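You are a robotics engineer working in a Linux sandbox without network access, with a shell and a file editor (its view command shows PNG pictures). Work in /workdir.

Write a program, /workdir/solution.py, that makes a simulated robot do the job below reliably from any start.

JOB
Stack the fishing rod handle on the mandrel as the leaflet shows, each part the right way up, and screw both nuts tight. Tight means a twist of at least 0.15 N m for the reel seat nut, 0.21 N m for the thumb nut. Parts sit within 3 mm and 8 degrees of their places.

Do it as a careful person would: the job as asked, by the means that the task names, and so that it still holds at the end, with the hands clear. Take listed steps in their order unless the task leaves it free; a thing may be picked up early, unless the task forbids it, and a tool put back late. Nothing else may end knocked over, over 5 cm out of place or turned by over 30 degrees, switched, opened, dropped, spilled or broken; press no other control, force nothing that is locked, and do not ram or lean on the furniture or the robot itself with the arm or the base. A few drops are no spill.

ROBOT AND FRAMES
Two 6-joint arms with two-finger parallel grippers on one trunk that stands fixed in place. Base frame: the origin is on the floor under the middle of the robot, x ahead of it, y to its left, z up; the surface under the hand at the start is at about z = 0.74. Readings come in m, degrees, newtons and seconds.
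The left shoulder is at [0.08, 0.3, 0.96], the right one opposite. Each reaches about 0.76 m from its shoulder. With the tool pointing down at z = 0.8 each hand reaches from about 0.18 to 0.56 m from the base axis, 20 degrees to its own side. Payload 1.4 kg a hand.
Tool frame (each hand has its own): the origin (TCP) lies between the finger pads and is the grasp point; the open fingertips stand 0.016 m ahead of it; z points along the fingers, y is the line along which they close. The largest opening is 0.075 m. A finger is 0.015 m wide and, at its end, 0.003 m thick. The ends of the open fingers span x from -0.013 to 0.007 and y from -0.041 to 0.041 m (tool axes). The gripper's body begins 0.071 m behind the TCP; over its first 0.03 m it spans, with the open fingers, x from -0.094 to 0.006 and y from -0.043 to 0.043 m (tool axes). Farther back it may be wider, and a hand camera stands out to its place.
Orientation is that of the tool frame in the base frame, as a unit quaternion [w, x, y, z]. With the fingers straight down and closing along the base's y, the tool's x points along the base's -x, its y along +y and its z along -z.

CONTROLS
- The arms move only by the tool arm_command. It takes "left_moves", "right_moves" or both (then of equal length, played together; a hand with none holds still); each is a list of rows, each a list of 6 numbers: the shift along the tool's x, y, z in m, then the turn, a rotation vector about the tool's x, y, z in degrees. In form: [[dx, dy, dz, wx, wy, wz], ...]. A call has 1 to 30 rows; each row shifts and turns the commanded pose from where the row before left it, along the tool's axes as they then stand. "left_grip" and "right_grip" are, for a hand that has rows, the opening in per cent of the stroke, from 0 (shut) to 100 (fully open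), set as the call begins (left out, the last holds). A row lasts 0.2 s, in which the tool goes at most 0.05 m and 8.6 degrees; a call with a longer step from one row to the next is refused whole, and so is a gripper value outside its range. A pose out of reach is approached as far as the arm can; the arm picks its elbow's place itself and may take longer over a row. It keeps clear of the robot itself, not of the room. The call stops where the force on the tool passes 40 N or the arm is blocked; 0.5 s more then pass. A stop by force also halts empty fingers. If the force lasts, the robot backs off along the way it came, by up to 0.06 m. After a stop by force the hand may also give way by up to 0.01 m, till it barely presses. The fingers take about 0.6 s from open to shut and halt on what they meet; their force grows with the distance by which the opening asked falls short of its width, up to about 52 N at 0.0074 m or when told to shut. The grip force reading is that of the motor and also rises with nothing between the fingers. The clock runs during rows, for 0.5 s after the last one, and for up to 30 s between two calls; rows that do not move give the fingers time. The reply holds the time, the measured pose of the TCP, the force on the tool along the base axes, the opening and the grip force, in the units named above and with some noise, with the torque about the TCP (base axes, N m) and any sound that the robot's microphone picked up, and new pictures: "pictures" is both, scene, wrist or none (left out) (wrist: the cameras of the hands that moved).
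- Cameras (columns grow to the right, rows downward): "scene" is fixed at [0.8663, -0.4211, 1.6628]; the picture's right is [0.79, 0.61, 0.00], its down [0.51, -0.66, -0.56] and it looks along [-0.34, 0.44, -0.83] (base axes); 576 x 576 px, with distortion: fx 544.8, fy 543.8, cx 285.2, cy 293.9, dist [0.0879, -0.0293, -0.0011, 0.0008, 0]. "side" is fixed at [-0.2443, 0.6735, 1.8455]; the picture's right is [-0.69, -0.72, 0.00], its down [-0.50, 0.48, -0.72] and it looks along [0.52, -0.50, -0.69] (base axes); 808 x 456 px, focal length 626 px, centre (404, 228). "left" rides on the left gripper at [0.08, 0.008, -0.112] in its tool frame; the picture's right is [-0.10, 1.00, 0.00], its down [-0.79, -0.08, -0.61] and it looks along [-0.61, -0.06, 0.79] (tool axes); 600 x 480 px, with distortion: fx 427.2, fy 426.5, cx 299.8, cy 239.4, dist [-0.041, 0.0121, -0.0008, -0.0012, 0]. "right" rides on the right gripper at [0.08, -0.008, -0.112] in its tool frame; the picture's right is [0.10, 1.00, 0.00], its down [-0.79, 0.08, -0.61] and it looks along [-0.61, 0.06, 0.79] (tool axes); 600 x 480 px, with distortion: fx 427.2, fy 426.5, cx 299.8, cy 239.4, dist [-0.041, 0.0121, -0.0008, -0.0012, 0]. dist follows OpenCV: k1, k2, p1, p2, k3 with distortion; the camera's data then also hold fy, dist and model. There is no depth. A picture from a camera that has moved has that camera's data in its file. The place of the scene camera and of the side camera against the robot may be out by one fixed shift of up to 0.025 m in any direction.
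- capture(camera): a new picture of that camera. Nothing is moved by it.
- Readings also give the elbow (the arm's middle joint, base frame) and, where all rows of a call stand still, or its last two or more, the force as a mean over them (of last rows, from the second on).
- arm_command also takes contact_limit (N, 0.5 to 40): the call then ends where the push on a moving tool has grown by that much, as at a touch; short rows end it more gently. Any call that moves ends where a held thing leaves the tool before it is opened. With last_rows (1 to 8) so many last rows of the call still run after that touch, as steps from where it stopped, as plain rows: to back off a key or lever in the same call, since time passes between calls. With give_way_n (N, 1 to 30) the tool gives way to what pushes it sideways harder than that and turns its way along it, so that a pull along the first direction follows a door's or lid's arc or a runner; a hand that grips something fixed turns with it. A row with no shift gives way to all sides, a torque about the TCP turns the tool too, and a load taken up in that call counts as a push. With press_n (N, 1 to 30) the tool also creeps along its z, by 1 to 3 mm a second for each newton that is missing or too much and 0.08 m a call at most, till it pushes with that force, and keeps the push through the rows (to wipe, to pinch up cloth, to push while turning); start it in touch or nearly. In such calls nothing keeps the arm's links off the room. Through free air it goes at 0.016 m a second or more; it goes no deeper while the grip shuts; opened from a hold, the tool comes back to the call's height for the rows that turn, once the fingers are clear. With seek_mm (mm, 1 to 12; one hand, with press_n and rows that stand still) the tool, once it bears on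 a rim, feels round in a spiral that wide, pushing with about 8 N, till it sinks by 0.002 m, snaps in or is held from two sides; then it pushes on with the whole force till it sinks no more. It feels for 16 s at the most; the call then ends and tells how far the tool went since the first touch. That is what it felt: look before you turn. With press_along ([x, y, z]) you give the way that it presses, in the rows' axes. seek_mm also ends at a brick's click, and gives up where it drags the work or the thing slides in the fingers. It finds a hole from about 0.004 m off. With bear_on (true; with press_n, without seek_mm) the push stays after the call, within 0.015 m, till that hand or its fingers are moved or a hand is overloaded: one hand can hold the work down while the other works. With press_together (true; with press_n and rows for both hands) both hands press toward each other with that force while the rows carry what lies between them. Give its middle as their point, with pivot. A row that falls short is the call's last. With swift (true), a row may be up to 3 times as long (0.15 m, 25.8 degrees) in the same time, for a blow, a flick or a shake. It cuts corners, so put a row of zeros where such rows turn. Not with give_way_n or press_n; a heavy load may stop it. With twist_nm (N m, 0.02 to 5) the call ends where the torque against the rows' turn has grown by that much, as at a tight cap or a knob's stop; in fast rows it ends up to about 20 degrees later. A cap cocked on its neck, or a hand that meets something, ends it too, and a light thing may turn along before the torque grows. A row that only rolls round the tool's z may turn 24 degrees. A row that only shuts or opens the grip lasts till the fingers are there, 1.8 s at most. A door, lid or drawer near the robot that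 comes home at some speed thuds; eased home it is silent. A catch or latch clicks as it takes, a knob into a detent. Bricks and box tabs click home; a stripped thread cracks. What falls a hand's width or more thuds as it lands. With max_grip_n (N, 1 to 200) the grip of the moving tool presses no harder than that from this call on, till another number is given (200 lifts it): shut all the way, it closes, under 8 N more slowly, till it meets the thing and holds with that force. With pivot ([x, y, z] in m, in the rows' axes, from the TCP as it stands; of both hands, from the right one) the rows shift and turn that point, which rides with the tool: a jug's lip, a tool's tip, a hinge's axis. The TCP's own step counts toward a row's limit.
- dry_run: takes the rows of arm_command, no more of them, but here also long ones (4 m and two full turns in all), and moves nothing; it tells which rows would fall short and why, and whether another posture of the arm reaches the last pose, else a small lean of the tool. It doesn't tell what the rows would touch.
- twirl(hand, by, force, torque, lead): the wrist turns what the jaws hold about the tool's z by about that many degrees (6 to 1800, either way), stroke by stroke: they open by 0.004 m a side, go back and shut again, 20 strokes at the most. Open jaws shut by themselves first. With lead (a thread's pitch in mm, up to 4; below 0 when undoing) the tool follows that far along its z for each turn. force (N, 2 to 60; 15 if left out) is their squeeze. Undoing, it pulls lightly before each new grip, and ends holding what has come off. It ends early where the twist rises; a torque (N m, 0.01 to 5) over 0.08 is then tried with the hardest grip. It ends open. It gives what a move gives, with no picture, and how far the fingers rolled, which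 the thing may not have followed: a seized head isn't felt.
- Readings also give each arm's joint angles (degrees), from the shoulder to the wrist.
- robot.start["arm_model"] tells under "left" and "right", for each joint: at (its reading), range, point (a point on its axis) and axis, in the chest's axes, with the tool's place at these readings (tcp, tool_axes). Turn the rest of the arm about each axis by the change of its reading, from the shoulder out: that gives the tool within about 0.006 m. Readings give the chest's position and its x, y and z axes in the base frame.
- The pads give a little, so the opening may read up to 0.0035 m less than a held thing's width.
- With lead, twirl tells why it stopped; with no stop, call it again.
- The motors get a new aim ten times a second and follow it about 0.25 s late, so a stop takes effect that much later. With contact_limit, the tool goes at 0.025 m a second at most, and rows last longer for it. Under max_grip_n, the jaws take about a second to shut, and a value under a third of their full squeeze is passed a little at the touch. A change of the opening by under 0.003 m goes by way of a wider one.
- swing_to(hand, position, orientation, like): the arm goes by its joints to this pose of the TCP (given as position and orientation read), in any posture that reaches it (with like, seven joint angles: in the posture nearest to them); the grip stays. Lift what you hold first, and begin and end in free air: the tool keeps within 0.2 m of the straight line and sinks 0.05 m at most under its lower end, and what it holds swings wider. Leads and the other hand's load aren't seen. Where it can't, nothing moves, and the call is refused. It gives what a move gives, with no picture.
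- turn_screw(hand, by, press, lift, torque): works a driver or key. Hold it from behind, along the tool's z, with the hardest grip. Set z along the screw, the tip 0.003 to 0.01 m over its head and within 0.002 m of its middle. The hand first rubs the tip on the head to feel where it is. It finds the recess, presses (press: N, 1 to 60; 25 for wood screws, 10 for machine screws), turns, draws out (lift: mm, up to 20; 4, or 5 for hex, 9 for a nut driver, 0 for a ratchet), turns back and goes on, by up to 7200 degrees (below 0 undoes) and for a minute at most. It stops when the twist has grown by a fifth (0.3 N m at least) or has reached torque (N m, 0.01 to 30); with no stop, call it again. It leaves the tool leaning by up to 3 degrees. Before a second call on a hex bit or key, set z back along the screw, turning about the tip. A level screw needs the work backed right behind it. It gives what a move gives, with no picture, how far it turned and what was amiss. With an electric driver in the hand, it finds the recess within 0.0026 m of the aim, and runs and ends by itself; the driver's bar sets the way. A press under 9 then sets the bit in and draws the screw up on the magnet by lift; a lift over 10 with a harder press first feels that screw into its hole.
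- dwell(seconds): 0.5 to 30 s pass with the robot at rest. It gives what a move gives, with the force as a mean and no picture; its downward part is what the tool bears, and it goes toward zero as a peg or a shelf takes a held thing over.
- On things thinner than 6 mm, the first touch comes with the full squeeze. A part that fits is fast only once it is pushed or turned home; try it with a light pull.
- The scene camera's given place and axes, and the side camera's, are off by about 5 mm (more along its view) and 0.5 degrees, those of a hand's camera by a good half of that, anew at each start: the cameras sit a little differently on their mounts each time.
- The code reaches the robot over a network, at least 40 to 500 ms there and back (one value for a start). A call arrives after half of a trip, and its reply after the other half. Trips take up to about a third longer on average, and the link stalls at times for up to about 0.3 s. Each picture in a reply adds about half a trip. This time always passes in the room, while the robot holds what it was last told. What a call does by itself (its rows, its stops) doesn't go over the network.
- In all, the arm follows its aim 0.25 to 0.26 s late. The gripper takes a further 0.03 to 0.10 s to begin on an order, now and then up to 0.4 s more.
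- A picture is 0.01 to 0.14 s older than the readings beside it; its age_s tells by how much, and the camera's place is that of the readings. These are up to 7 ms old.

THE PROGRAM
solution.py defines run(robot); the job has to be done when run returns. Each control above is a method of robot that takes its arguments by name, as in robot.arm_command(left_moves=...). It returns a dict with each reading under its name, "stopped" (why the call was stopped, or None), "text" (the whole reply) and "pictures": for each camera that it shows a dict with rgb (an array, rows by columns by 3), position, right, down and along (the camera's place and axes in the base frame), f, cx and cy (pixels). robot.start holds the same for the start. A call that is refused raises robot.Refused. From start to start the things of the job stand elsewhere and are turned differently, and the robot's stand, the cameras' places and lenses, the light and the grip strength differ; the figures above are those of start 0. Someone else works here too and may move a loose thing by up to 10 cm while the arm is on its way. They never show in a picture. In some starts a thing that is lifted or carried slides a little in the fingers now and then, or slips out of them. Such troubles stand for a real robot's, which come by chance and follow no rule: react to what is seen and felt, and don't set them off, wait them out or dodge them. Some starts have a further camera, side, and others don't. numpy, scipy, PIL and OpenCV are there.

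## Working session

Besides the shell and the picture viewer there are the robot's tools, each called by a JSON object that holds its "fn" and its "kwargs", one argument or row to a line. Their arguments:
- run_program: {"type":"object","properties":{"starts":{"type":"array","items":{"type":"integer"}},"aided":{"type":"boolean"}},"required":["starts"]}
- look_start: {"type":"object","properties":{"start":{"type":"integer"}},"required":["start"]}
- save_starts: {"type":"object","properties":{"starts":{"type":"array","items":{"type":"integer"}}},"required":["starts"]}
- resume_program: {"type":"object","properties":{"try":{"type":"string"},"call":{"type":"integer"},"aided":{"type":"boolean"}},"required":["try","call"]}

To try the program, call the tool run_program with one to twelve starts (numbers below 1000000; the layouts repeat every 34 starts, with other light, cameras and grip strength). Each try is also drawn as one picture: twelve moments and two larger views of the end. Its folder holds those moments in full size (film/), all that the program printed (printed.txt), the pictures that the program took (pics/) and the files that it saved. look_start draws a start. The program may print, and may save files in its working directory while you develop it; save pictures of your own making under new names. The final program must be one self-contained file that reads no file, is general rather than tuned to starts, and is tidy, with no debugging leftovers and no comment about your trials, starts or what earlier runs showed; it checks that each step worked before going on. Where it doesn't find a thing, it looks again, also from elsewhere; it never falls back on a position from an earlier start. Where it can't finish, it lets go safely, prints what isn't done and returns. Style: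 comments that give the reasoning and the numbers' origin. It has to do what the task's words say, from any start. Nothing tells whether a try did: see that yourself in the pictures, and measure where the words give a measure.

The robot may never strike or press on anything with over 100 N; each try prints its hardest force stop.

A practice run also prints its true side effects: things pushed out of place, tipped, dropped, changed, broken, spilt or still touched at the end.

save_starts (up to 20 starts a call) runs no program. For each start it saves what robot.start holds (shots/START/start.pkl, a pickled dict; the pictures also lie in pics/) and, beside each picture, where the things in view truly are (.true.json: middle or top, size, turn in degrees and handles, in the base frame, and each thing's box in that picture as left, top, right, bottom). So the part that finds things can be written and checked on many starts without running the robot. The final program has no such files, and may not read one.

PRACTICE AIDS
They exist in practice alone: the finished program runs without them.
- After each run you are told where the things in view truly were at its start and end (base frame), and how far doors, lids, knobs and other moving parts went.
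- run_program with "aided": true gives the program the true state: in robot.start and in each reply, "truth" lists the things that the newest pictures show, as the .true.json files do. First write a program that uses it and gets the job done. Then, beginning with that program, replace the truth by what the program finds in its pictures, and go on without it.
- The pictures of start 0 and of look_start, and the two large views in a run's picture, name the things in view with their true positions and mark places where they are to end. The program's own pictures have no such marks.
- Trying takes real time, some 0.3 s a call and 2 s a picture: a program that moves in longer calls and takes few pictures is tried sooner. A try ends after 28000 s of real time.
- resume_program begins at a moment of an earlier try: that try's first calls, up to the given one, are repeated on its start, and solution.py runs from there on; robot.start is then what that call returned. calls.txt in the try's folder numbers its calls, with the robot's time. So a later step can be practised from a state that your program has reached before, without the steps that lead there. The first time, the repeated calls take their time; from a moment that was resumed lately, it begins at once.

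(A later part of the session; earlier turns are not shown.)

```bash
cd /workdir; wc -l src/*; cat src/a_head.py src/b_parts.py
```

```text
  248 src/a_head.py
   92 src/b_parts.py
  150 src/c_view.py
   92 src/d_kin.py
  108 src/e_arm.py
   90 src/f_find.py
  156 src/g_cal.py
  279 src/h_bench.py
  509 src/i_job.py
 1724 total
from copy import copy
from dataclasses import dataclass
from functools import lru_cache
from itertools import product

import cv2
import numpy as np
from scipy.optimize import linear_sum_assignment
from scipy.spatial import ConvexHull
from scipy.spatial.transform import Rotation

MM = 0.001
UP = np.array([0.0, 0.0, 1.0])
TABLE_Z = 0.740
TRAY_Z = TABLE_Z + 9 * MM
STRIP_Z = TRAY_Z + 8 * MM
FLANGE_Z = 0.764
TIP_Z = 1.026
PLINTH = (0.180, 0.870)
BENCH = ((0.22, 0.76), (-0.52, 0.56))


class Trouble(Exception):
    """A step didn't work."""


class Lost(Trouble):
    """A thing wasn't found anywhere, so that trying again is of no use."""


# ---------------------------------------------------------------- geometry

def pose(position=(0, 0, 0), turn=(0, 0, 0)):
    """4 x 4 pose from a position and a rotation vector in radians."""
    result = np.eye(4)
    result[:3, :3] = cv2.Rodrigues(np.array(turn, float))[0]
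    result[:3, 3] = position
    return result


def inverse(frame):
    return np.linalg.inv(frame)


def apply(frame, points):
    return np.asarray(points) @ frame[:3, :3].T + frame[:3, 3]


def turn_of(rotation):
    return Rotation.from_matrix(rotation[:3, :3]).as_rotvec()


def moved(frame, shift=(0, 0, 0), turn=(0, 0, 0)):
    """The frame shifted, and turned about its own origin, in base axes."""
    result = pose(frame[:3, 3] + shift, turn)
    result[:3, :3] = result[:3, :3] @ frame[:3, :3]
    return result


def difference(goal, frame):
    """Shift and turn for which moved(frame, shift, turn) is the goal."""
    return goal[:3, 3] - frame[:3, 3], turn_of(goal[:3, :3] @ frame[:3, :3].T)


def between(start, goal, step, turn_step):
    """Evenly spaced poses on the straight way, without the start; turn_step in degrees."""
    shift, turn = difference(goal, start)
    count = int(max(np.linalg.norm(shift) / step, np.degrees(np.linalg.norm(turn)) / turn_step)) + 1
    return [moved(start, share * shift, share * turn) for share in np.arange(1, count + 1) / count]


def heading(yaw):
    return np.array([np.cos(np.radians(yaw)), np.sin(np.radians(yaw)), 0.0])


def leaning(position, yaw, lean):
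    """A frame whose z leans from the upright toward yaw; its y stays level."""
    return pose(position, np.radians([0, 0, yaw])) @ pose(turn=np.radians([0, lean, 0]))


def tool_pose(position, yaw, tilt):
    """Fingers closing level, pointing along yaw, raised by tilt from straight down."""
    return leaning(position, yaw, 180 - tilt)


def unit(vectors):
    return vectors / (np.linalg.norm(vectors, axis=-1, keepdims=True) + 1e-12)


class Shape:
    """A turned body: (radius, height) corners from the foot up and a bore radius, in mm."""

    def __init__(self, corners, bore=0.0, rims=slice(None)):
        self.corners = np.array(corners, float) * MM
        self.bore = bore * MM
        self.rims = self.corners[rims]
        self.radius = self.corners[:, 0].max()
        self.height = self.corners[-1, 1]
        self.middle = self.height / 2 * UP
        self.reversible = np.ptp(self.corners[:, 0]) == 0

    def radius_at(self, height):
        return np.interp(height, self.corners[:, 1], self.corners[:, 0], left=0, right=0)

    def cloud(self):
        """Points all over the flanks, at most 6 mm apart, for clearance."""
        rings = [ring for start, end in zip(self.corners, self.corners[1:])
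                 for ring in np.linspace(start, end, int(np.linalg.norm(end - start) / (6 * MM)) + 2)]
        return np.array([radius * heading(yaw) + height * UP for radius, height in rings
                         for yaw in np.linspace(0, 360, int(radius / MM) + 1, endpoint=False)])

    def lowest(self, frame):
        """The height of its lowest point."""
        return frame[2, 3] + (self.corners @ [-np.hypot(*frame[:2, 2]), frame[2, 2]]).min()

    def distance(self, points):
        """How far each point is at least from the body."""
        return np.max([np.hypot(*points.T[:2]) - self.radius, -points[:, 2], points[:, 2] - self.height], axis=0)

    def hides(self, points, eye):
        """Which points the body covers for the eye (all in the body's frame)."""
        rays = unit(eye - points)
        nearest = -(points[:, :2] * rays[:, :2]).sum(1) / ((rays[:, :2] ** 2).sum(1) + 1e-9)
        reach = np.clip(nearest[:, None] + np.linspace(-20, 20, 21) * MM,
                        MM, np.linalg.norm(eye - points, axis=1)[:, None])
        probes = points[:, None] + reach[..., None] * rays[:, None]
        inside = np.hypot(probes[..., 0], probes[..., 1]) < self.radius_at(probes[..., 2]) - 0.1 * MM
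        return inside.any(1)

    def outline(self, eye, spacing=MM):
        """Points and tangents of the edges that show to an eye in the body's frame."""
        points, tangents = [], []
        rims = list(self.rims)
        if self.bore and not 0 < eye[2] < self.height:
            rims.append((self.bore, self.height if eye[2] > 0 else 0.0))
        for radius, height in rims:
            angle = np.linspace(0, 2 * np.pi, int(2 * np.pi * radius / spacing) + 4, endpoint=False)
            points.append(np.c_[radius * np.cos(angle), radius * np.sin(angle), 0 * angle + height])
            tangents.append(np.c_[-np.sin(angle), np.cos(angle), 0 * angle])
        for (r0, h0), (r1, h1) in zip(self.corners, self.corners[1:]):
            if h1 - h0 < MM:
                continue
            # A cone's flank turns away from the eye where this cosine is met.
            cosine = (r0 + (r1 - r0) / (h1 - h0) * (eye[2] - h0)) / np.hypot(*eye[:2])
            if abs(cosine) >= 1:
                continue
            count = int((h1 - h0) / spacing) + 1
            share = (np.arange(count)[:, None] + 0.5) / count
            for angle in np.arctan2(eye[1], eye[0]) + np.arccos(cosine) * np.array([-1, 1]):
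                outward = np.array([np.cos(angle), np.sin(angle), 0])
                low, high = r0 * outward + h0 * UP, r1 * outward + h1 * UP
                points.append(low + share * (high - low))
                tangents.append(np.tile(unit(high - low), (count, 1)))
        points, tangents = np.vstack(points), np.vstack(tangents)
        shown = ~self.hides(points, eye)
        return points[shown], tangents[shown]

    def surface(self, eye):
        """Points well inside the faces that show to the eye, for reading the colour."""
        facing = np.arctan2(eye[1], eye[0])
        heights = np.linspace(0.25, 0.75, 3) * self.height
        rings = [(self.radius_at(height), height, 1.0) for height in heights if self.height > 3 * MM]
        if not rings or eye[2] - self.height > 0.3 * np.hypot(*eye[:2]):
            rings += [((self.corners[-1, 0] + self.bore) / 2, self.height, arc) for arc in (2.4, 2.8)]
        return np.array([(radius * np.cos(angle), radius * np.sin(angle), height)
                         for radius, height, arc in rings for angle in facing + np.linspace(-arc, arc, 9)])


class Block:
    """A wooden block, placed by the middle of its top face; length, width and height in mm."""

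    def __init__(self, *size):
        self.size = np.array(size) * MM

    def cloud(self):
        spans = [np.linspace(-side / 2, side / 2, int(side / (6 * MM)) + 2) for side in self.size[:2]]
        return np.array(list(product(*spans, [0.0])))

    def outline(self, eye, spacing=MM):
        """The top face's edges, and the lower edge of each side that faces the eye."""
        corners = np.array([(1, 1, 0), (1, -1, 0), (-1, -1, 0), (-1, 1, 0)]) * self.size / 2
        points, tangents = [], []
        for start, end in zip(corners, np.roll(corners, 1, 0)):
            edge, middle = np.linspace(start, end, int(np.linalg.norm(end - start) / spacing)), (start + end) / 2
            for drop in (0, self.size[2]) if (eye - middle) @ middle > 0 else (0,):
                points.append(edge - drop * UP)
                tangents.append(np.tile(unit(end - start), (len(edge), 1)))
        return np.vstack(points), np.vstack(tangents)


class Fingers:
    """The outline of both fingertips as the hand's own camera sees it."""

    # Ends of each edge as (tool x, distance outside the pad's face, tool z) in mm:
    # the pad's far edge in two pieces, the tip, and the finger's back.
    EDGES = np.array([[(-15.3, 0, 4), (-7.2, 0, 13)], [(-4, 0.15, 16), (3, 0.15, 16)],
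                      [(5.5, 0.5, 16), (5.5, 2, 16)], [(6, 3.1, 13), (6.1, 6.9, -9)]]) * MM

    def __init__(self, gap):
        self.gap = gap

    def outline(self, eye, spacing=MM):
        points, tangents = [], []
        for sign in (-1, 1):
            for start, end in (self.EDGES + [0, self.gap / 2, 0]) * [1, sign, 1]:
                points.append(np.linspace(start, end, 12))
                tangents.append(np.tile(unit(end - start), (12, 1)))
        return np.vstack(points), np.vstack(tangents)


class Hand:
    """The gripper as convex pieces in the tool frame, for sight lines and clearance."""

    # Cross-sections of a finger: tool z, far end in x, thickness (mm).
    SECTIONS = [(16, -5, 3), (-9, -27, 7), (-28, -50, 12), (-46, -94, 24), (-71, -94, 24)]
    # Rail, motor, camera stalk and camera: their spans in tool x, y and z (mm).
    BLOCKS = [((-94, 6), (-43, 43), (-92, -66)), ((-73, -15), (-29, 29), (-200, -92)),
              ((-15, 75), (-13, 13), (-133, -123)), ((74, 97), (-19, 19), (-139, -120))]

    def __init__(self, gap):
        pieces = [[(x, sign * (gap / MM / 2 + y), z) for z, far, thick in pair for x in (far, 6) for y in (0, thick)]
                  for pair in zip(self.SECTIONS, self.SECTIONS[1:]) for sign in (-1, 1)]
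        pieces += [list(product(*spans)) for spans in self.BLOCKS]
        self.pieces = [np.array(piece) * MM for piece in pieces]
        self.faces = [np.unique(ConvexHull(piece).equations.round(6), axis=0) for piece in self.pieces]

    def cloud(self):
        """The pieces' corners and the points halfway between them."""
        return np.unique([(a + b) / 2 for piece in self.pieces for a, b in product(piece, piece)], axis=0)

    def distance(self, points):
        """How far each point is at least from the hand."""
        return np.min([(points @ faces[:, :3].T + faces[:, 3]).max(1) for faces in self.faces], axis=0)

    def hides(self, points, eye, margin):
        hidden = np.zeros(len(points), bool)
        for faces in self.faces[:-2]:
            outside = points @ faces[:, :3].T + faces[:, 3] - margin
            rate = (eye - points) @ faces[:, :3].T + 1e-12
            crossing = -outside / rate
            enter, leave = np.where(rate < 0, crossing, 0).max(1), np.where(rate > 0, crossing, 1).min(1)
            hidden |= enter < leave
        return hidden


@lru_cache(maxsize=None)
def hand_model(gap_mm):
    return Hand(gap_mm * MM)


# ------------------------------------------------------------------ the kit

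@dataclass
class Thread:
    pitch: float  # mm a turn
    lead_in: float  # mm that the nut slips on before its thread bites
    tight: float  # N m, from the task


@dataclass(eq=False)
class Part:
    name: str
    shape: Shape
    colour: tuple  # as View.colours gives it
    stacked: float = 0.0  # mm from the flange up to its foot in the finished handle
    level: float = TRAY_Z  # what it is laid out on
    low: float = 3.0  # mm from its foot up to the fingertips' lower corner
    squeeze: float = 25.0  # N
    thread: Thread = None

    @property
    def home_z(self):
        return FLANGE_Z + self.stacked * MM

    @property
    def post(self):
        """The reel seat's barrel for a part with a wide bore, else the rod."""
        return BARREL if self.shape.bore > BARREL.shape.radius else TIP

    @property
    def rest_z(self):
        """The height to which its foot slides by itself."""
        return self.post.z - self.thread.lead_in * MM if self.thread else self.home_z

    @property
    def opening(self):
        """The gap that leaves each finger 8 mm of room."""
        return 2 * self.shape.radius + 16 * MM

    def faults(self, colours):
        """0 for its own colour, 1 at the edge (three sigma) of what light and camera make of it."""
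        spread = [0.3, 0.08, 0.08] + 0.15 * np.abs(self.colour) * [0, 1, 1]
        return (((colours - self.colour) / spread) ** 2).sum(-1) / 9


@dataclass
class Post:
    """Something that parts are slipped over; its shape hangs down from the top at z."""
    shape: Shape
    z: float


ROD_RADIUS = 3.8
BARREL_RADIUS = 8.3
MANDREL = Part("mandrel", Shape([(18, -1), (18, 0), (ROD_RADIUS, 0), (ROD_RADIUS, 30)], rims=[1]),
               (4.7, 0.05, 0.06), level=FLANGE_Z)
ROD = Shape([(18, -1), (18, 0), (ROD_RADIUS, 0), (ROD_RADIUS, (TIP_Z - FLANGE_Z) / MM)], rims=[1])
TIP = Post(Shape([(ROD_RADIUS, -55), (ROD_RADIUS, -19), (3.5, -19), (3.5, -3), (2.4, 0)], rims=[1, 4]), TIP_Z)
TIP_END = Shape([(3.5, -6), (3.5, -3), (2.4, 0)], rims=[2])
BEYOND_TIP = Shape([(3.5, 1), (3.5, 7)], rims=[])
BASE = Block(120, 90, 20)
BASE_Z = TABLE_Z + 20 * MM
STRIP = Block(40, 10, 8)

BURL = Shape([(14, 0), (14, 12.7)], 4.7)
CORK = Shape([(14, 0), (14, 25.4)], 4.7)
SEAT = Part("reel seat", Shape([(12, 0), (12, 15), (BARREL_RADIUS, 15), (BARREL_RADIUS, 88)], 4.7),
            (4.1, 0.08, -0.17), 114.9, low=32)
BARREL = Post(Shape([(BARREL_RADIUS, -60), (BARREL_RADIUS, 0)], rims=[1]), SEAT.home_z + SEAT.shape.height)
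PARTS = [
    Part("butt cap", Shape([(11, 0), (14.5, 4), (14.5, 18)], 4.7), (4.2, 0.05, -0.17), 0.0, low=4),
    Part("dark burl ring", BURL, (4.2, 0.31, -0.03), 18.0),
    Part("cork ring", CORK, (4.8, 0.20, 0.24), 30.7, low=6),
    Part("green burl ring", BURL, (4.3, -0.35, 0.22), 56.1),
    Part("cork ring", CORK, (4.8, 0.20, 0.24), 68.8, low=6),
    Part("red burl ring", BURL, (4.2, 0.66, -0.13), 94.2),
    Part("trim ring", Shape([(14, 0), (14, 8)], 4.7), (4.4, -0.16, -0.33), 106.9, low=1.5),
    SEAT,
    Part("wooden insert", Shape([(11, 0), (11, 38)], 9), (4.3, 0.26, 0.03), 129.9, TABLE_Z, low=23),
    Part("sliding hood", Shape([(13.2, 0), (11.2, 13)], 9), (4.7, 0.15, 0.15), 167.9, low=0.7, squeeze=8),
    Part("cushion ring", Shape([(11.9, 0), (11.9, 4)], 9), (5.1, 0.08, 0.10), 180.9, STRIP_Z, low=-3),
    Part("reel seat nut", Shape([(12.2, 0), (12.2, 11)], 8.5), (4.2, 0.13, -0.08), 184.9, low=1.5,
         thread=Thread(3.0, 9.0, 0.15)),
    Part("tapered foregrip", Shape([(13.5, 0), (9.3, 30)], 4.7), (4.7, 0.22, 0.23), 202.9, low=1, squeeze=12),
    Part("winding check", Shape([(9.5, 0), (6.7, 9)], 4.7), (4.5, 0.28, 0.51), 232.9, low=0, squeeze=3),
    Part("clamp washer", Shape([(11.5, 0), (11.5, 2)], 4.7), (4.8, 0.01, -0.05), 241.9, STRIP_Z, low=-4),
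    Part("thumb nut", Shape([(7.5, 0), (7.5, 5), (15, 5), (15, 14)], 4), (4.3, 0.13, 0.36), 243.9, TABLE_Z, low=4,
         thread=Thread(1.25, 11.0, 0.21)),
]
SHAPES = {part.name: part.shape for part in PARTS}  #DEV
```

```bash
cd /workdir; cat src/i_job.py
```

```text
# ------------------------------------------------------------------ picking

ROD_CLEARING_TILT = 57  # from this tilt on, the gripper's body passes behind the rod


def grasp_pose(foot, low, yaw, tilt, lean=0.0):
    """The tool with its fingertips' lower corner low mm along a part that leans away from it by lean."""
    # Slanting fingers cover the axis with their corner 1 mm past it. Fingers that run along
    # the axis or square to it need half, or all, of their end's width of 10 mm more.
    past = np.interp(tilt + lean, [0, 40, 58, 90], [-5, 1, 1, 5])
    low = low + np.interp(tilt + lean, [-45, -10, 58, 90], [10, 0, 0, -2])
    corner = apply(leaning(foot, yaw, lean), [past * MM, 0, low * MM])
    return tool_pose(corner, yaw, tilt) @ pose([-5.5 * MM, 0, -16 * MM])


@dataclass
class Plan:
    """How a part is to be picked up."""
    arm: Arm
    low: float
    yaw: float
    tilt: float
    lean: float

    def grasp(self, foot, above=0.0):
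        return grasp_pose(foot + above * UP, self.low, self.yaw, self.tilt, self.lean)

    def hover(self, foot):
        return hover_pose(foot, self.yaw, min(self.tilt + 15, 36))

    def direct(self, bench):
        """Whether the part can go over the tip in this grip; 105 degrees is just past level fingers."""
        over_tip, tilt = bench.on_axis(TIP_Z + 20 * MM), self.tilt + self.lean
        return 40 <= tilt <= 105 and self.arm.reaches(grasp_pose(over_tip, self.low, self.arm.bearing(over_tip), tilt))


def plan_pick(bench, part, failed):
    """The plan with the most room round the part and a free view of it, unlike those that failed."""
    foot, axis, obstacles = bench.places[part], bench.axes[part], bench.obstacles(but=[part])
    if axis[2] < -0.5:
        raise Lost(f"the {part.name} lies upside down, and the wrists can't turn it over")
    # The fingertips can reach below a thin part only while it lies on its strip.
    low = part.low if abs(foot[2] - STRIP_Z) < 4 * MM else max(part.low, 0.0)
    near = [(shape, at) for shape, at in bench.things([part]) if np.linalg.norm(at - foot) < 0.16]

    def cost(plan):
        again = sum(plan.arm is other.arm and abs(plan.yaw - other.yaw) < 10 for other in failed)
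        stretch = np.linalg.norm(foot - plan.arm.points[0])
        steeper = np.clip(52 - plan.tilt - plan.lean, -50, 15)
        return (abs(plan.yaw - plan.arm.bearing(foot)) / 100 + max(steeper / 15, -steeper / 60) + 3 * stretch
                + 10 * abs(axis @ heading(plan.yaw + 90)) + again)

    def penalty(plan):
        grasp, hover = plan.grasp(foot), plan.hover(foot)
        if not plan.arm.reaches(grasp, *between(grasp, hover, 30 * MM, 90)):
            return np.inf
        eye = apply(plan.grasp(foot, 18 * MM), [80 * MM, 0, -112 * MM])
        hidden = sum(shape.hides(part.shape.cloud() + foot - at, eye - at).mean() for shape, at in near)
        return (2 * hidden + 4 * (not plan.direct(bench)) + obstacles.crowding(hover, part.opening, 25 * MM)
                + max(obstacles.crowding(grasp, gap, 14 * MM) for gap in (part.opening, 2 * part.shape.radius)))

    plans = []
    for arm, turn, tilt in product(bench.arms, range(-114, 115, 6), (58, 55, 52, 49, 46, 40, 25, 10, 0, -10)):
        yaw = arm.bearing(foot) + turn
        # The fingers close square to the axis; only steep ones can be turned far by the last joint.
        if foot[1] * arm.sign > -0.12 and abs(axis @ heading(yaw + 90)) < 0.15 and (abs(turn) < 85 or tilt < 40):
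            plans.append(Plan(arm, low, yaw, tilt, np.degrees(np.arctan2(axis @ heading(yaw), axis[2]))))
    total, plan = cheapest([(cost(plan), plan) for plan in plans], penalty)  #DEV
    say("plan", plan.arm.side, round(plan.yaw), round(plan.yaw - plan.arm.bearing(foot)), plan.tilt, round(plan.lean), round(penalty(plan), 2))  #DEV
    return plan  #DEV
    return cheapest([(cost(plan), plan) for plan in plans], penalty)[1]


def sight(bench, plan, part, foot, reach):
    """A sighting of the part near foot; someone may have moved it while the arm was on its way."""
    view, (x, y, z) = bench.look(plan.arm, part), bench.axes[part]
    seen = locate(view, part.shape, leaning(foot, *np.degrees([np.arctan2(y, x), np.arccos(z)])), reach, 10 * MM)
    fault = colour_fault(view, part, seen.frame)
    show(view, f"c{fault:.1f}", (part.shape, seen))  #DEV
    say("sight", round(seen.score, 2), round(fault, 2), (seen.frame[:3, 3] - foot) * 1e3)  #DEV
    if seen.score - 0.05 * fault < 0.55:
        bench.forget(part)
        raise Trouble("it isn't where it was")
    return Sighting(view, part, seen)


def pick(bench, part, plan):
    arm, foot = plan.arm, bench.places[part]
    bench.make_room(arm, foot)
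    bench.travel(arm, plan.hover(foot), part.opening)
    first = sight(bench, plan, part, foot, 10 * MM)
    foot = along_ray(first.view, first.frame()[:3, 3], foot[2])
    try:
        # The second view has another slope, and so tells the part's height as this arm has it.
        arm.settle(plan.grasp(foot, 18 * MM), 4 * MM)
        foot = triangulate([first, sight(bench, plan, part, foot, 5 * MM)], foot[2])
        say("foot", foot * 1e3, (foot - bench.places[part]) * 1e3)  #DEV
        keep(bench, "foot", foot)  #DEV
        surprise, bench.places[part] = foot - bench.places[part], foot
        if np.linalg.norm(surprise) > 10 * MM or abs(surprise[2]) > 5 * MM:
            raise Trouble("it stands elsewhere than planned")
        arm.settle(plan.grasp(foot, 4 * MM), 1.5 * MM)
        miss = arm.settle(plan.grasp(foot), 1.5 * MM)
        # From here on the fingers may have moved it, so that a new attempt has to find it first.
        arm.origin = leaning(bench.forget(part), plan.yaw, plan.lean)
        if miss > 5 * MM:
            raise Trouble("the fingers don't get down round it")
        arm.close(part.squeeze)
        if not arm.holds(part):
            # Fingers that have shut may have ridden up into the bore: they stay shut till they are out.
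            if arm.reading.gap > 2 * part.shape.bore:
                arm.open(part.opening)
            raise Trouble("the fingers didn't close on it")
        arm.load, arm.grip = part, inverse(arm.true_pose()) @ arm.origin
        arm.grip[1, 3] = 0.0  # closing centres it between the fingers
    finally:
        # A gentle start: a jerk would pull a lightly held cone out of the fingers.
        arm.correct(1.0)
        arm.move(*[moved(arm.true_pose(), rise * MM * UP) for rise in (4, 8, 14, 22, 45)], step=15 * MM)
    arm.check_load()


def set_down(bench, arm, frame):
    """Lets go of the load with its foot and axis as in the frame."""
    part, release = arm.load, frame @ inverse(arm.grip)
    bench.make_room(arm, frame[:3, 3])
    bench.travel(arm, moved(release, 45 * MM * UP))
    arm.move(release, step=8 * MM)
    arm.open(part.opening)
    bench.note(part, frame)
    arm.move(moved(release, 45 * MM * UP), step=15 * MM)


def handy_place(bench, plan):
    """A free place on the table for the load, with its top, if it lies, as far from the arm as can be."""
    arm, obstacles = plan.arm, bench.obstacles()
    z = arm.origin[2, 3] - arm.load.shape.lowest(arm.origin) + TABLE_Z
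    # A tray reaches up to 80 mm beyond the parts that were laid out on it.
    on_trays = np.array([*bench.last_seen.values(), *bench.places.values()])
    on_trays = on_trays[on_trays[:, 2] > TABLE_Z + 5 * MM]

    def penalty(frame):
        release = frame @ inverse(arm.grip)
        if not arm.reaches(release, moved(release, 45 * MM * UP), grasp_pose(frame[:3, 3], 0, arm.bearing(frame[:3, 3]), 52)):
            return np.inf
        return (obstacles.crowding(release, arm.load.opening, 50 * MM, arm)
                + (np.linalg.norm(on_trays - frame[:3, 3], axis=1) < 80 * MM).any())

    spots = [np.array([x, y * arm.sign, z]) for x in (0.34, 0.38, 0.42, 0.46) for y in np.arange(0.06, 0.45, 0.04)]
    return cheapest([(abs(turn) / (50 if plan.lean >= 0 else -10), leaning(spot, arm.bearing(spot) + turn, plan.lean))
                     for spot in spots for turn in range(-110, 111, 10)], penalty)[1]


# ----------------------------------------------------------------- stacking

def tilt_of(frame):
    return np.degrees(np.arccos(-frame[2, 2]))


def pitch_needed(arm, foot):
    """By how much the fingers must rise, or sink, on the load's way down to foot."""
    tool = arm.carrying(foot, 0)
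    # The gripper's body, 66 mm behind the TCP, has to miss the rod.
    least = ROD_CLEARING_TILT if (TIP_Z - tool[2, 3]) * -tool[2, 2] > 64 * MM else 0
    # At that tilt the camera is level with the fingertips, and it sinks by 3 mm a degree.
    most = ROD_CLEARING_TILT + 2 + (foot[2] + arm.load.low * MM - FLANGE_Z) / (3.5 * MM)
    return np.clip(tilt_of(tool), least, most) - tilt_of(tool)


def watch_pose(bench, arm, yaw):
    """Where the other hand's camera sees the tip from below, square to the working hand."""
    yaw += 90 * arm.sign
    return tool_pose(bench.on_axis(0.975) - 110 * MM * heading(yaw), yaw, 50)


def plan_stacking(bench, arm):
    """The yaw at which the hand has most room, down at the load's place in the stack."""
    part = arm.load
    home = bench.on_axis(part.home_z)
    obstacles = bench.obstacles(but=[MANDREL] + PARTS[:PARTS.index(part)])

    def penalty(yaw):
        release = arm.carrying(home, yaw, pitch_needed(arm, home))
        if not (arm.reaches(release, arm.carrying(bench.on_axis(TIP_Z + 10 * MM), yaw))
                and arm.other.reaches(watch_pose(bench, arm, yaw))):
            return 20.0
        return sum(obstacles.crowding(drawn_back(release, back, back), part.opening, 14 * MM) for back in (0, 20 * MM))

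    return cheapest([(abs(turn) / 50, arm.bearing(home) + turn) for turn in range(-30, 31, 10)], penalty)[1]


def measure(bench, arm, post, top):
    """Updates the load's pose in the fingers; returns where this arm has the post's top.

    Each camera tells only what lies across its line of sight, and it tells that against
    the post in the same picture, so the error in the camera's own place drops out.
    """
    shape = arm.load.shape
    own, side = (bench.look(hand, MANDREL, SEAT) for hand in (arm, arm.other))
    misses = []
    for view in own, side:
        across = sight_axes(view, top)[0]
        seen = locate(view, post.shape, pose(top), 6 * MM, 2 * MM)
        misses.append(across * (across @ (seen.frame[:3, 3] - top)) * (seen.score > 0.45))
        view.post = seen  #DEV
    top = top + misses[0]
    side.nudge = misses[0] - misses[1]
    # Between flat pads a part can slide, and turn about the line along which they close.
    pitches = np.radians(np.arange(-20, 21, 5))[:, None] * arm.true_pose()[:3, 1]
    front = locate(own, shape, arm.held(), 3 * MM, 7 * MM, pitches)
    flank = locate(side, shape, front.frame, 7 * MM, 2.5 * MM)
    across, up, _ = sight_axes(side, top)
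    shift = flank.frame[:3, 3] - front.frame[:3, 3]
    side.nudge = side.nudge - up * (up @ shift)
    both = fit([own, side], shape, moved(front.frame, across * (across @ shift)), [MM] * 3 + [0.05] * 3, (2, 2, 1.5))
    change = difference(both.frame, arm.held())  #DEV
    say("measure", np.array([own.post.score, side.post.score, front.score, flank.score, both.score]) * 100, np.array(misses)[:, :2].ravel() * 1e3, change[0] * 1e3, np.degrees(change[1]))  #DEV
    keep(bench, "held", (both.frame, top))  #DEV
    for view in own, side: show(view, "held", (shape, both), (post.shape, Fit(pose(top), None, view.post.score, 0)))  #DEV
    if front.score < 0.5:
        raise Trouble("it sits askew in the fingers")
    arm.grip = inverse(arm.true_pose()) @ both.frame
    return top


def align(bench, arm, post, top, yaw):
    """Brings the load upright over the post; returns where this arm has the post's top."""
    for _ in range(3):
        before = arm.carrying(top + 7 * MM * UP, yaw)
        arm.settle(before, 2 * MM)
        arm.check_load()
        top = measure(bench, arm, post, top)
        shift, turn = difference(arm.carrying(top + 7 * MM * UP, yaw), before)
        if np.linalg.norm(shift) < 4 * MM and np.linalg.norm(turn) < np.radians(7):
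            break
    arm.settle(arm.carrying(top + 3 * MM * UP, yaw), 0.7 * MM)
    return top


def wiggle(arm, frame, first, last):
    """Presses down with 2 N while a sideways force, growing from first to last (N), goes twice round."""
    forces = [size * heading(angle) for size, angle in zip(np.linspace(first, last, 12), range(0, 720, 60))]
    arm.move(*[arm.pushing(frame, force - 2.0 * UP) for force in forces + [0.0]])
    arm.check_load()


def slide(arm, top, yaw, until, pitch):
    """Takes the load's foot down over a post till it is about that far below the top; tells if it got there."""
    def depth():
        return top[2] - arm.held()[2, 3]

    def path(down):
        # From 20 mm on, the post holds the part upright, so it turns between the pads.
        return arm.carrying(top - down * UP, yaw, np.interp(down, [20 * MM, 60 * MM], [0, pitch]))

    side_forces = [(0.2, 1.0), (0.8, 1.4), (1.2, 1.8)]
    for _ in range(12):
        before = depth()
        # Short steps at the mouth: a part that catches there is pressed with 1 N for each 2 mm.
        goal = min(until, max(before, 0) + (7 * MM if before < 9 * MM else 3 * before))
        arm.move(*[path(down) for down in np.arange(goal, before, -20 * MM)[::-1]],
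                 step=np.clip(before / 2, 3 * MM, 21 * MM))
        arm.check_load()
        stalled = depth() < (max(before, 0) + goal) / 2
        say("slide", round(before * 1e3, 1), round(depth() * 1e3, 1), round(until * 1e3, 1), int(stalled), (arm.held()[:2, 3] - top[:2]) * 1e3)  #DEV
        if np.linalg.norm(arm.held()[:2, 3] - top[:2]) > 10 * MM:
            break
        # Sag, and the part's turn between the pads, leave the depth a few mm in doubt.
        if depth() > max(until - (10 if stalled else 4) * MM, 5.5 * MM):
            return True
        if stalled:
            if not side_forces:
                break
            wiggle(arm, path(depth()), *side_forces.pop(0))
    return False


def slip_over(bench, arm, post, top, yaw, end_z):
    """Slips the load over a post and down to end_z; returns where this arm has the post's top."""
    top = np.r_[top[:2], post.z]
    for _ in range(4):
        top = align(bench, arm, post, top, yaw)
        if slide(arm, top, yaw, post.z - end_z, pitch_needed(arm, bench.on_axis(end_z))):
            return top
        arm.move(arm.true_pose(), arm.carrying(top + 7 * MM * UP, yaw), step=8 * MM)
        arm.check_load()
    raise Trouble("it doesn't go on")


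def stack(bench, arm):
    """Carries the load to the mandrel and down as far as it slides."""
    part = arm.load
    yaw = plan_stacking(bench, arm)
    top = bench.on_axis(TIP_Z)
    try:
        # The hand that is nearer to the mandrel may be in the other's way, so it goes first.
        for hand in sorted(bench.arms, key=lambda hand: np.linalg.norm((hand.true_pose()[:3, 3] - top)[:2])):
            if hand is arm:
                bench.travel(arm, arm.carrying(top + 20 * MM * UP, yaw))
            else:
                bench.go_and_wait(hand, watch_pose(bench, arm, yaw))
        if part.post is BARREL:
            top = slip_over(bench, arm, TIP, top, yaw, BARREL.z + 10 * MM)
        # Fingers that reach below a thin part let it go with their corners level with the stack.
        slip_over(bench, arm, part.post, top, yaw, part.rest_z + max(-part.low, 0.0) * MM)
        enough = 0.42
    except Trouble as trouble:
        if arm.load:
            arm.move(moved(arm.true_pose(), max(TIP_Z + 20 * MM - arm.held()[2, 3], 0) * UP), step=10 * MM)
            raise
        # A part that leaves the fingers may go down the rod by itself, but that must be plain to see.
        print(f"{part.name}: {trouble}")
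        enough = 0.58
    let_go(arm, part)
    if not any(likeness_on_rod(bench, hand, part) > enough for hand in (arm, arm.other)):
        raise Trouble("it isn't on the rod")
    bench.places[part] = bench.on_axis(part.home_z)


def let_go(arm, part):
    """Opens, and draws back slantwise so that the fingers leave the rod and the camera the table."""
    arm.open(part.opening)
    arm.correct()
    arm.move(drawn_back(arm.true_pose(), 40 * MM, 25 * MM), step=15 * MM)


def likeness_on_rod(bench, arm, part):
    """0 to 1: how well the part shows at the height to which it slides."""
    foot = bench.on_axis(part.rest_z)
    if np.linalg.norm(arm.true_pose()[:3, 3] - foot - part.low * MM * UP) > 0.085:
        bench.make_room(arm, foot)
        bench.travel(arm, drawn_back(grasp_pose(foot, part.low, arm.bearing(foot), 55), 50 * MM, 25 * MM), part.opening)
    view = bench.look(arm, MANDREL)
    seen = locate(view, part.shape, pose(foot + MM * UP), 4 * MM, 3 * MM)
    show(view, "home", (part.shape, seen))  #DEV
    say("home", part.name, round(seen.score, 2), (seen.frame[:3, 3] - foot) * 1e3, round(colour_fault(view, part, seen.frame), 2))  #DEV
    return seen.score - 0.2 * colour_fault(view, part, seen.frame)


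# ----------------------------------------------------------------- screwing

RUNNING_SQUEEZE = 25  # N: enough for the twist to show when the nut seats


class Screwing:
    """Runs a nut down by swinging the whole hand round the rod, stroke by stroke."""

    def __init__(self, bench, nut):
        self.bench, self.nut = bench, nut
        self.foot = bench.on_axis(nut.rest_z)
        # The arm nearer to the mandrel has the wider swing.
        self.arm = bench.nearer_arm(self.foot)
        self.holder = self.arm.other if nut.post is BARREL else None
        self.holder_yaw = 80 * self.arm.sign
        swing = [yaw for yaw in self.arm.bearing(self.foot) + np.arange(-58, 55, 4)
                 if self.arm.reaches(self.at(yaw)) and not (self.holder and abs(yaw - self.holder_yaw) < 90)]
        self.first, self.last = max(swing), min(swing)

    def at(self, yaw):
        return grasp_pose(self.foot, self.nut.low, yaw, 50 if self.holder else 55)

    def arc(self, start, end):
        return np.linspace(start, end, int(abs(end - start) / 7.5) + 2)[1:]

    def run(self):
        arm, holder = self.arm, self.holder
        try:
            if holder:
                self.hold_seat()
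            else:
                self.bench.park(arm.other)
            self.bench.travel(arm, drawn_back(self.at(self.first), 40 * MM, 25 * MM), self.nut.opening)
            arm.settle(self.at(self.first), 1.5 * MM)
            self.run_down()
        finally:
            let_go(arm, self.nut)
            if holder:
                holder.open(50 * MM)
                holder.move(drawn_back(holder.true_pose(), 65 * MM, 20 * MM), step=15 * MM)

    def hold_seat(self):
        """The seat is loose on the rod: level fingers hold its collar, under the other hand."""
        holder, collar = self.holder, self.bench.on_axis(SEAT.home_z)
        holds = [drawn_back(grasp_pose(collar, low, self.holder_yaw, 88), -8 * MM) for low in (3.0, 5.0, 1.0, 7.0)]
        self.bench.travel(holder, drawn_back(holds[0], 60 * MM, 10 * MM), 50 * MM)
        for hold in holds:
            holder.settle(hold, 1.5 * MM)
            holder.close(200)
            say("holder gap", holder.reading.gap)  #DEV
            # The trim ring below is 4 mm wider than the collar, the insert above 2 mm narrower.
            if -1.8 * MM < holder.reading.gap - 2 * SEAT.shape.radius < 1.5 * MM:
                return
            holder.open(50 * MM)
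        raise Trouble("the seat's collar can't be held")

    def regrip(self, squeeze):
        """Opens, swings back to the stroke's beginning, and closes at the nut's present height."""
        arm = self.arm
        if self.holder and not self.holder.holds(SEAT):
            raise Trouble("the seat's collar left the fingers")
        arm.open(2 * self.nut.shape.radius + 11 * MM)
        arm.move(*[self.at(angle) for angle in self.arc(self.yaw_now(), self.first)], rest=CALM)
        view = self.bench.look(arm, self.nut, MANDREL)
        seen = locate(view, self.nut.shape, pose(self.foot), 4 * MM, 2.5 * MM)
        show(view, "nut", (self.nut.shape, seen))  #DEV
        say("nut", round(seen.score, 2), (seen.frame[:3, 3] - self.foot) * 1e3, round((self.foot[2] - self.nut.home_z) * 1e3, 1), true_now(self.nut.name), true_now("reel seat"))  #DEV
        if seen.score > 0.6:
            self.foot[2] = max((self.foot[2] + seen.frame[2, 3]) / 2, self.nut.home_z - MM)
        if np.linalg.norm(difference(self.at(self.first), arm.true_pose())[0]) > 2 * MM:
            arm.correct()
            arm.settle(self.at(self.first), 1.5 * MM)
        arm.close(squeeze)

    def yaw_now(self):
        closing = self.arm.true_pose()[:3, 1]
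        return np.degrees(np.arctan2(-closing[0], closing[1]))

    def run_down(self):
        arm, nut = self.arm, self.nut
        # Twice the strokes that the thread's length needs: the nut lags the fingers a little.
        strokes = (nut.rest_z - nut.home_z) / (nut.thread.pitch * MM) * 360 / (self.first - self.last)
        for stroke in range(int(2 * strokes)):
            self.regrip(RUNNING_SQUEEZE)
            press = 2.0 * (stroke < 2 or self.foot[2] > nut.rest_z - MM)
            stopped = arm.move(*[arm.pushing(self.at(angle), -press * UP) for angle in self.arc(self.first, self.last)],
                               twist_nm=0.15)
            self.foot[2] -= 0.9 * nut.thread.pitch * MM * (self.first - self.yaw_now()) / 360
            say("stroke", round(self.first - self.yaw_now()), arm.reading.torque[2], stopped)  #DEV
            if (stopped or stroke > 1.25 * strokes) and self.tighten():
                if self.foot[2] > nut.home_z + 5 * MM:
                    raise Trouble("it is fast before its seat")
                return
        raise Trouble("it doesn't get tight")

    def tighten(self):
        """Turns on with the hardest grip, 1.5 degrees at a time; tells whether the twist came and stayed."""
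        self.regrip(200)
        turned, beyond = 0.0, [0.0]
        while turned < 50:
            # The reading holds up to 0.1 N m of joint friction; as much again is margin.
            turned += 1.5 * (beyond[-1] < 0.2)
            self.arm.move(self.at(self.first - turned))
            beyond.append(self.arm.reading.torque[2] - self.nut.thread.tight)
            say("tighten", turned, self.arm.reading.torque[2], round(self.first - self.yaw_now(), 1), true_now(self.nut.name), true_now("reel seat"))  #DEV
            # The second case is that of pads that creep round before the full margin is reached.
            if min(beyond[-3:]) >= 0.2 or min(beyond[-8:]) > 0.12:
                return True
        return False


# ------------------------------------------------------------------ the job

def fit_part(bench, part):
    """Gets one part from the bench onto the handle, starting over if a step fails."""
    tried = []
    for _ in range(10):
        say("==", part.name)  #DEV
        try:
            for arm in bench.arms:
                if arm.load:
                    set_down(bench, arm, arm.origin)
            if part not in bench.places:
                bench.search(part)
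            plan = plan_pick(bench, part, tried)
            tried.append(plan)
            pick(bench, part, plan)
            if plan.direct(bench):
                return stack(bench, plan.arm)
            set_down(bench, plan.arm, handy_place(bench, plan))
        except Lost:
            raise
        except Trouble as trouble:
            print(f"{part.name}: {trouble}")
    raise Trouble("ten attempts failed")


def screw_tight(bench, nut):
    screwing = Screwing(bench, nut)
    for _ in range(3):
        try:
            return screwing.run()
        except Trouble as trouble:
            print(f"{nut.name}: {trouble}")
    raise Trouble("three attempts failed")


def run(robot):
    robot = spy(robot)  #DEV
    bench = Bench(robot)
    to_do = list(PARTS)
    try:
        bench.survey()
        while to_do:
            fit_part(bench, to_do[0])
            if to_do[0].thread:
                screw_tight(bench, to_do[0])
            to_do.pop(0)
        print("All parts are stacked and both nuts are tight.")
    except (Trouble, robot.Refused) as trouble:
        print(f"Stopped: {trouble}. Not done: {', '.join(part.name for part in to_do)}.")
    for arm in bench.arms:
        try:
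            if arm.load:
                set_down(bench, arm, arm.origin)
            bench.park(arm)
        except (Trouble, robot.Refused) as trouble:
            print(f"The {arm.side} hand isn't parked: {trouble}.")
```

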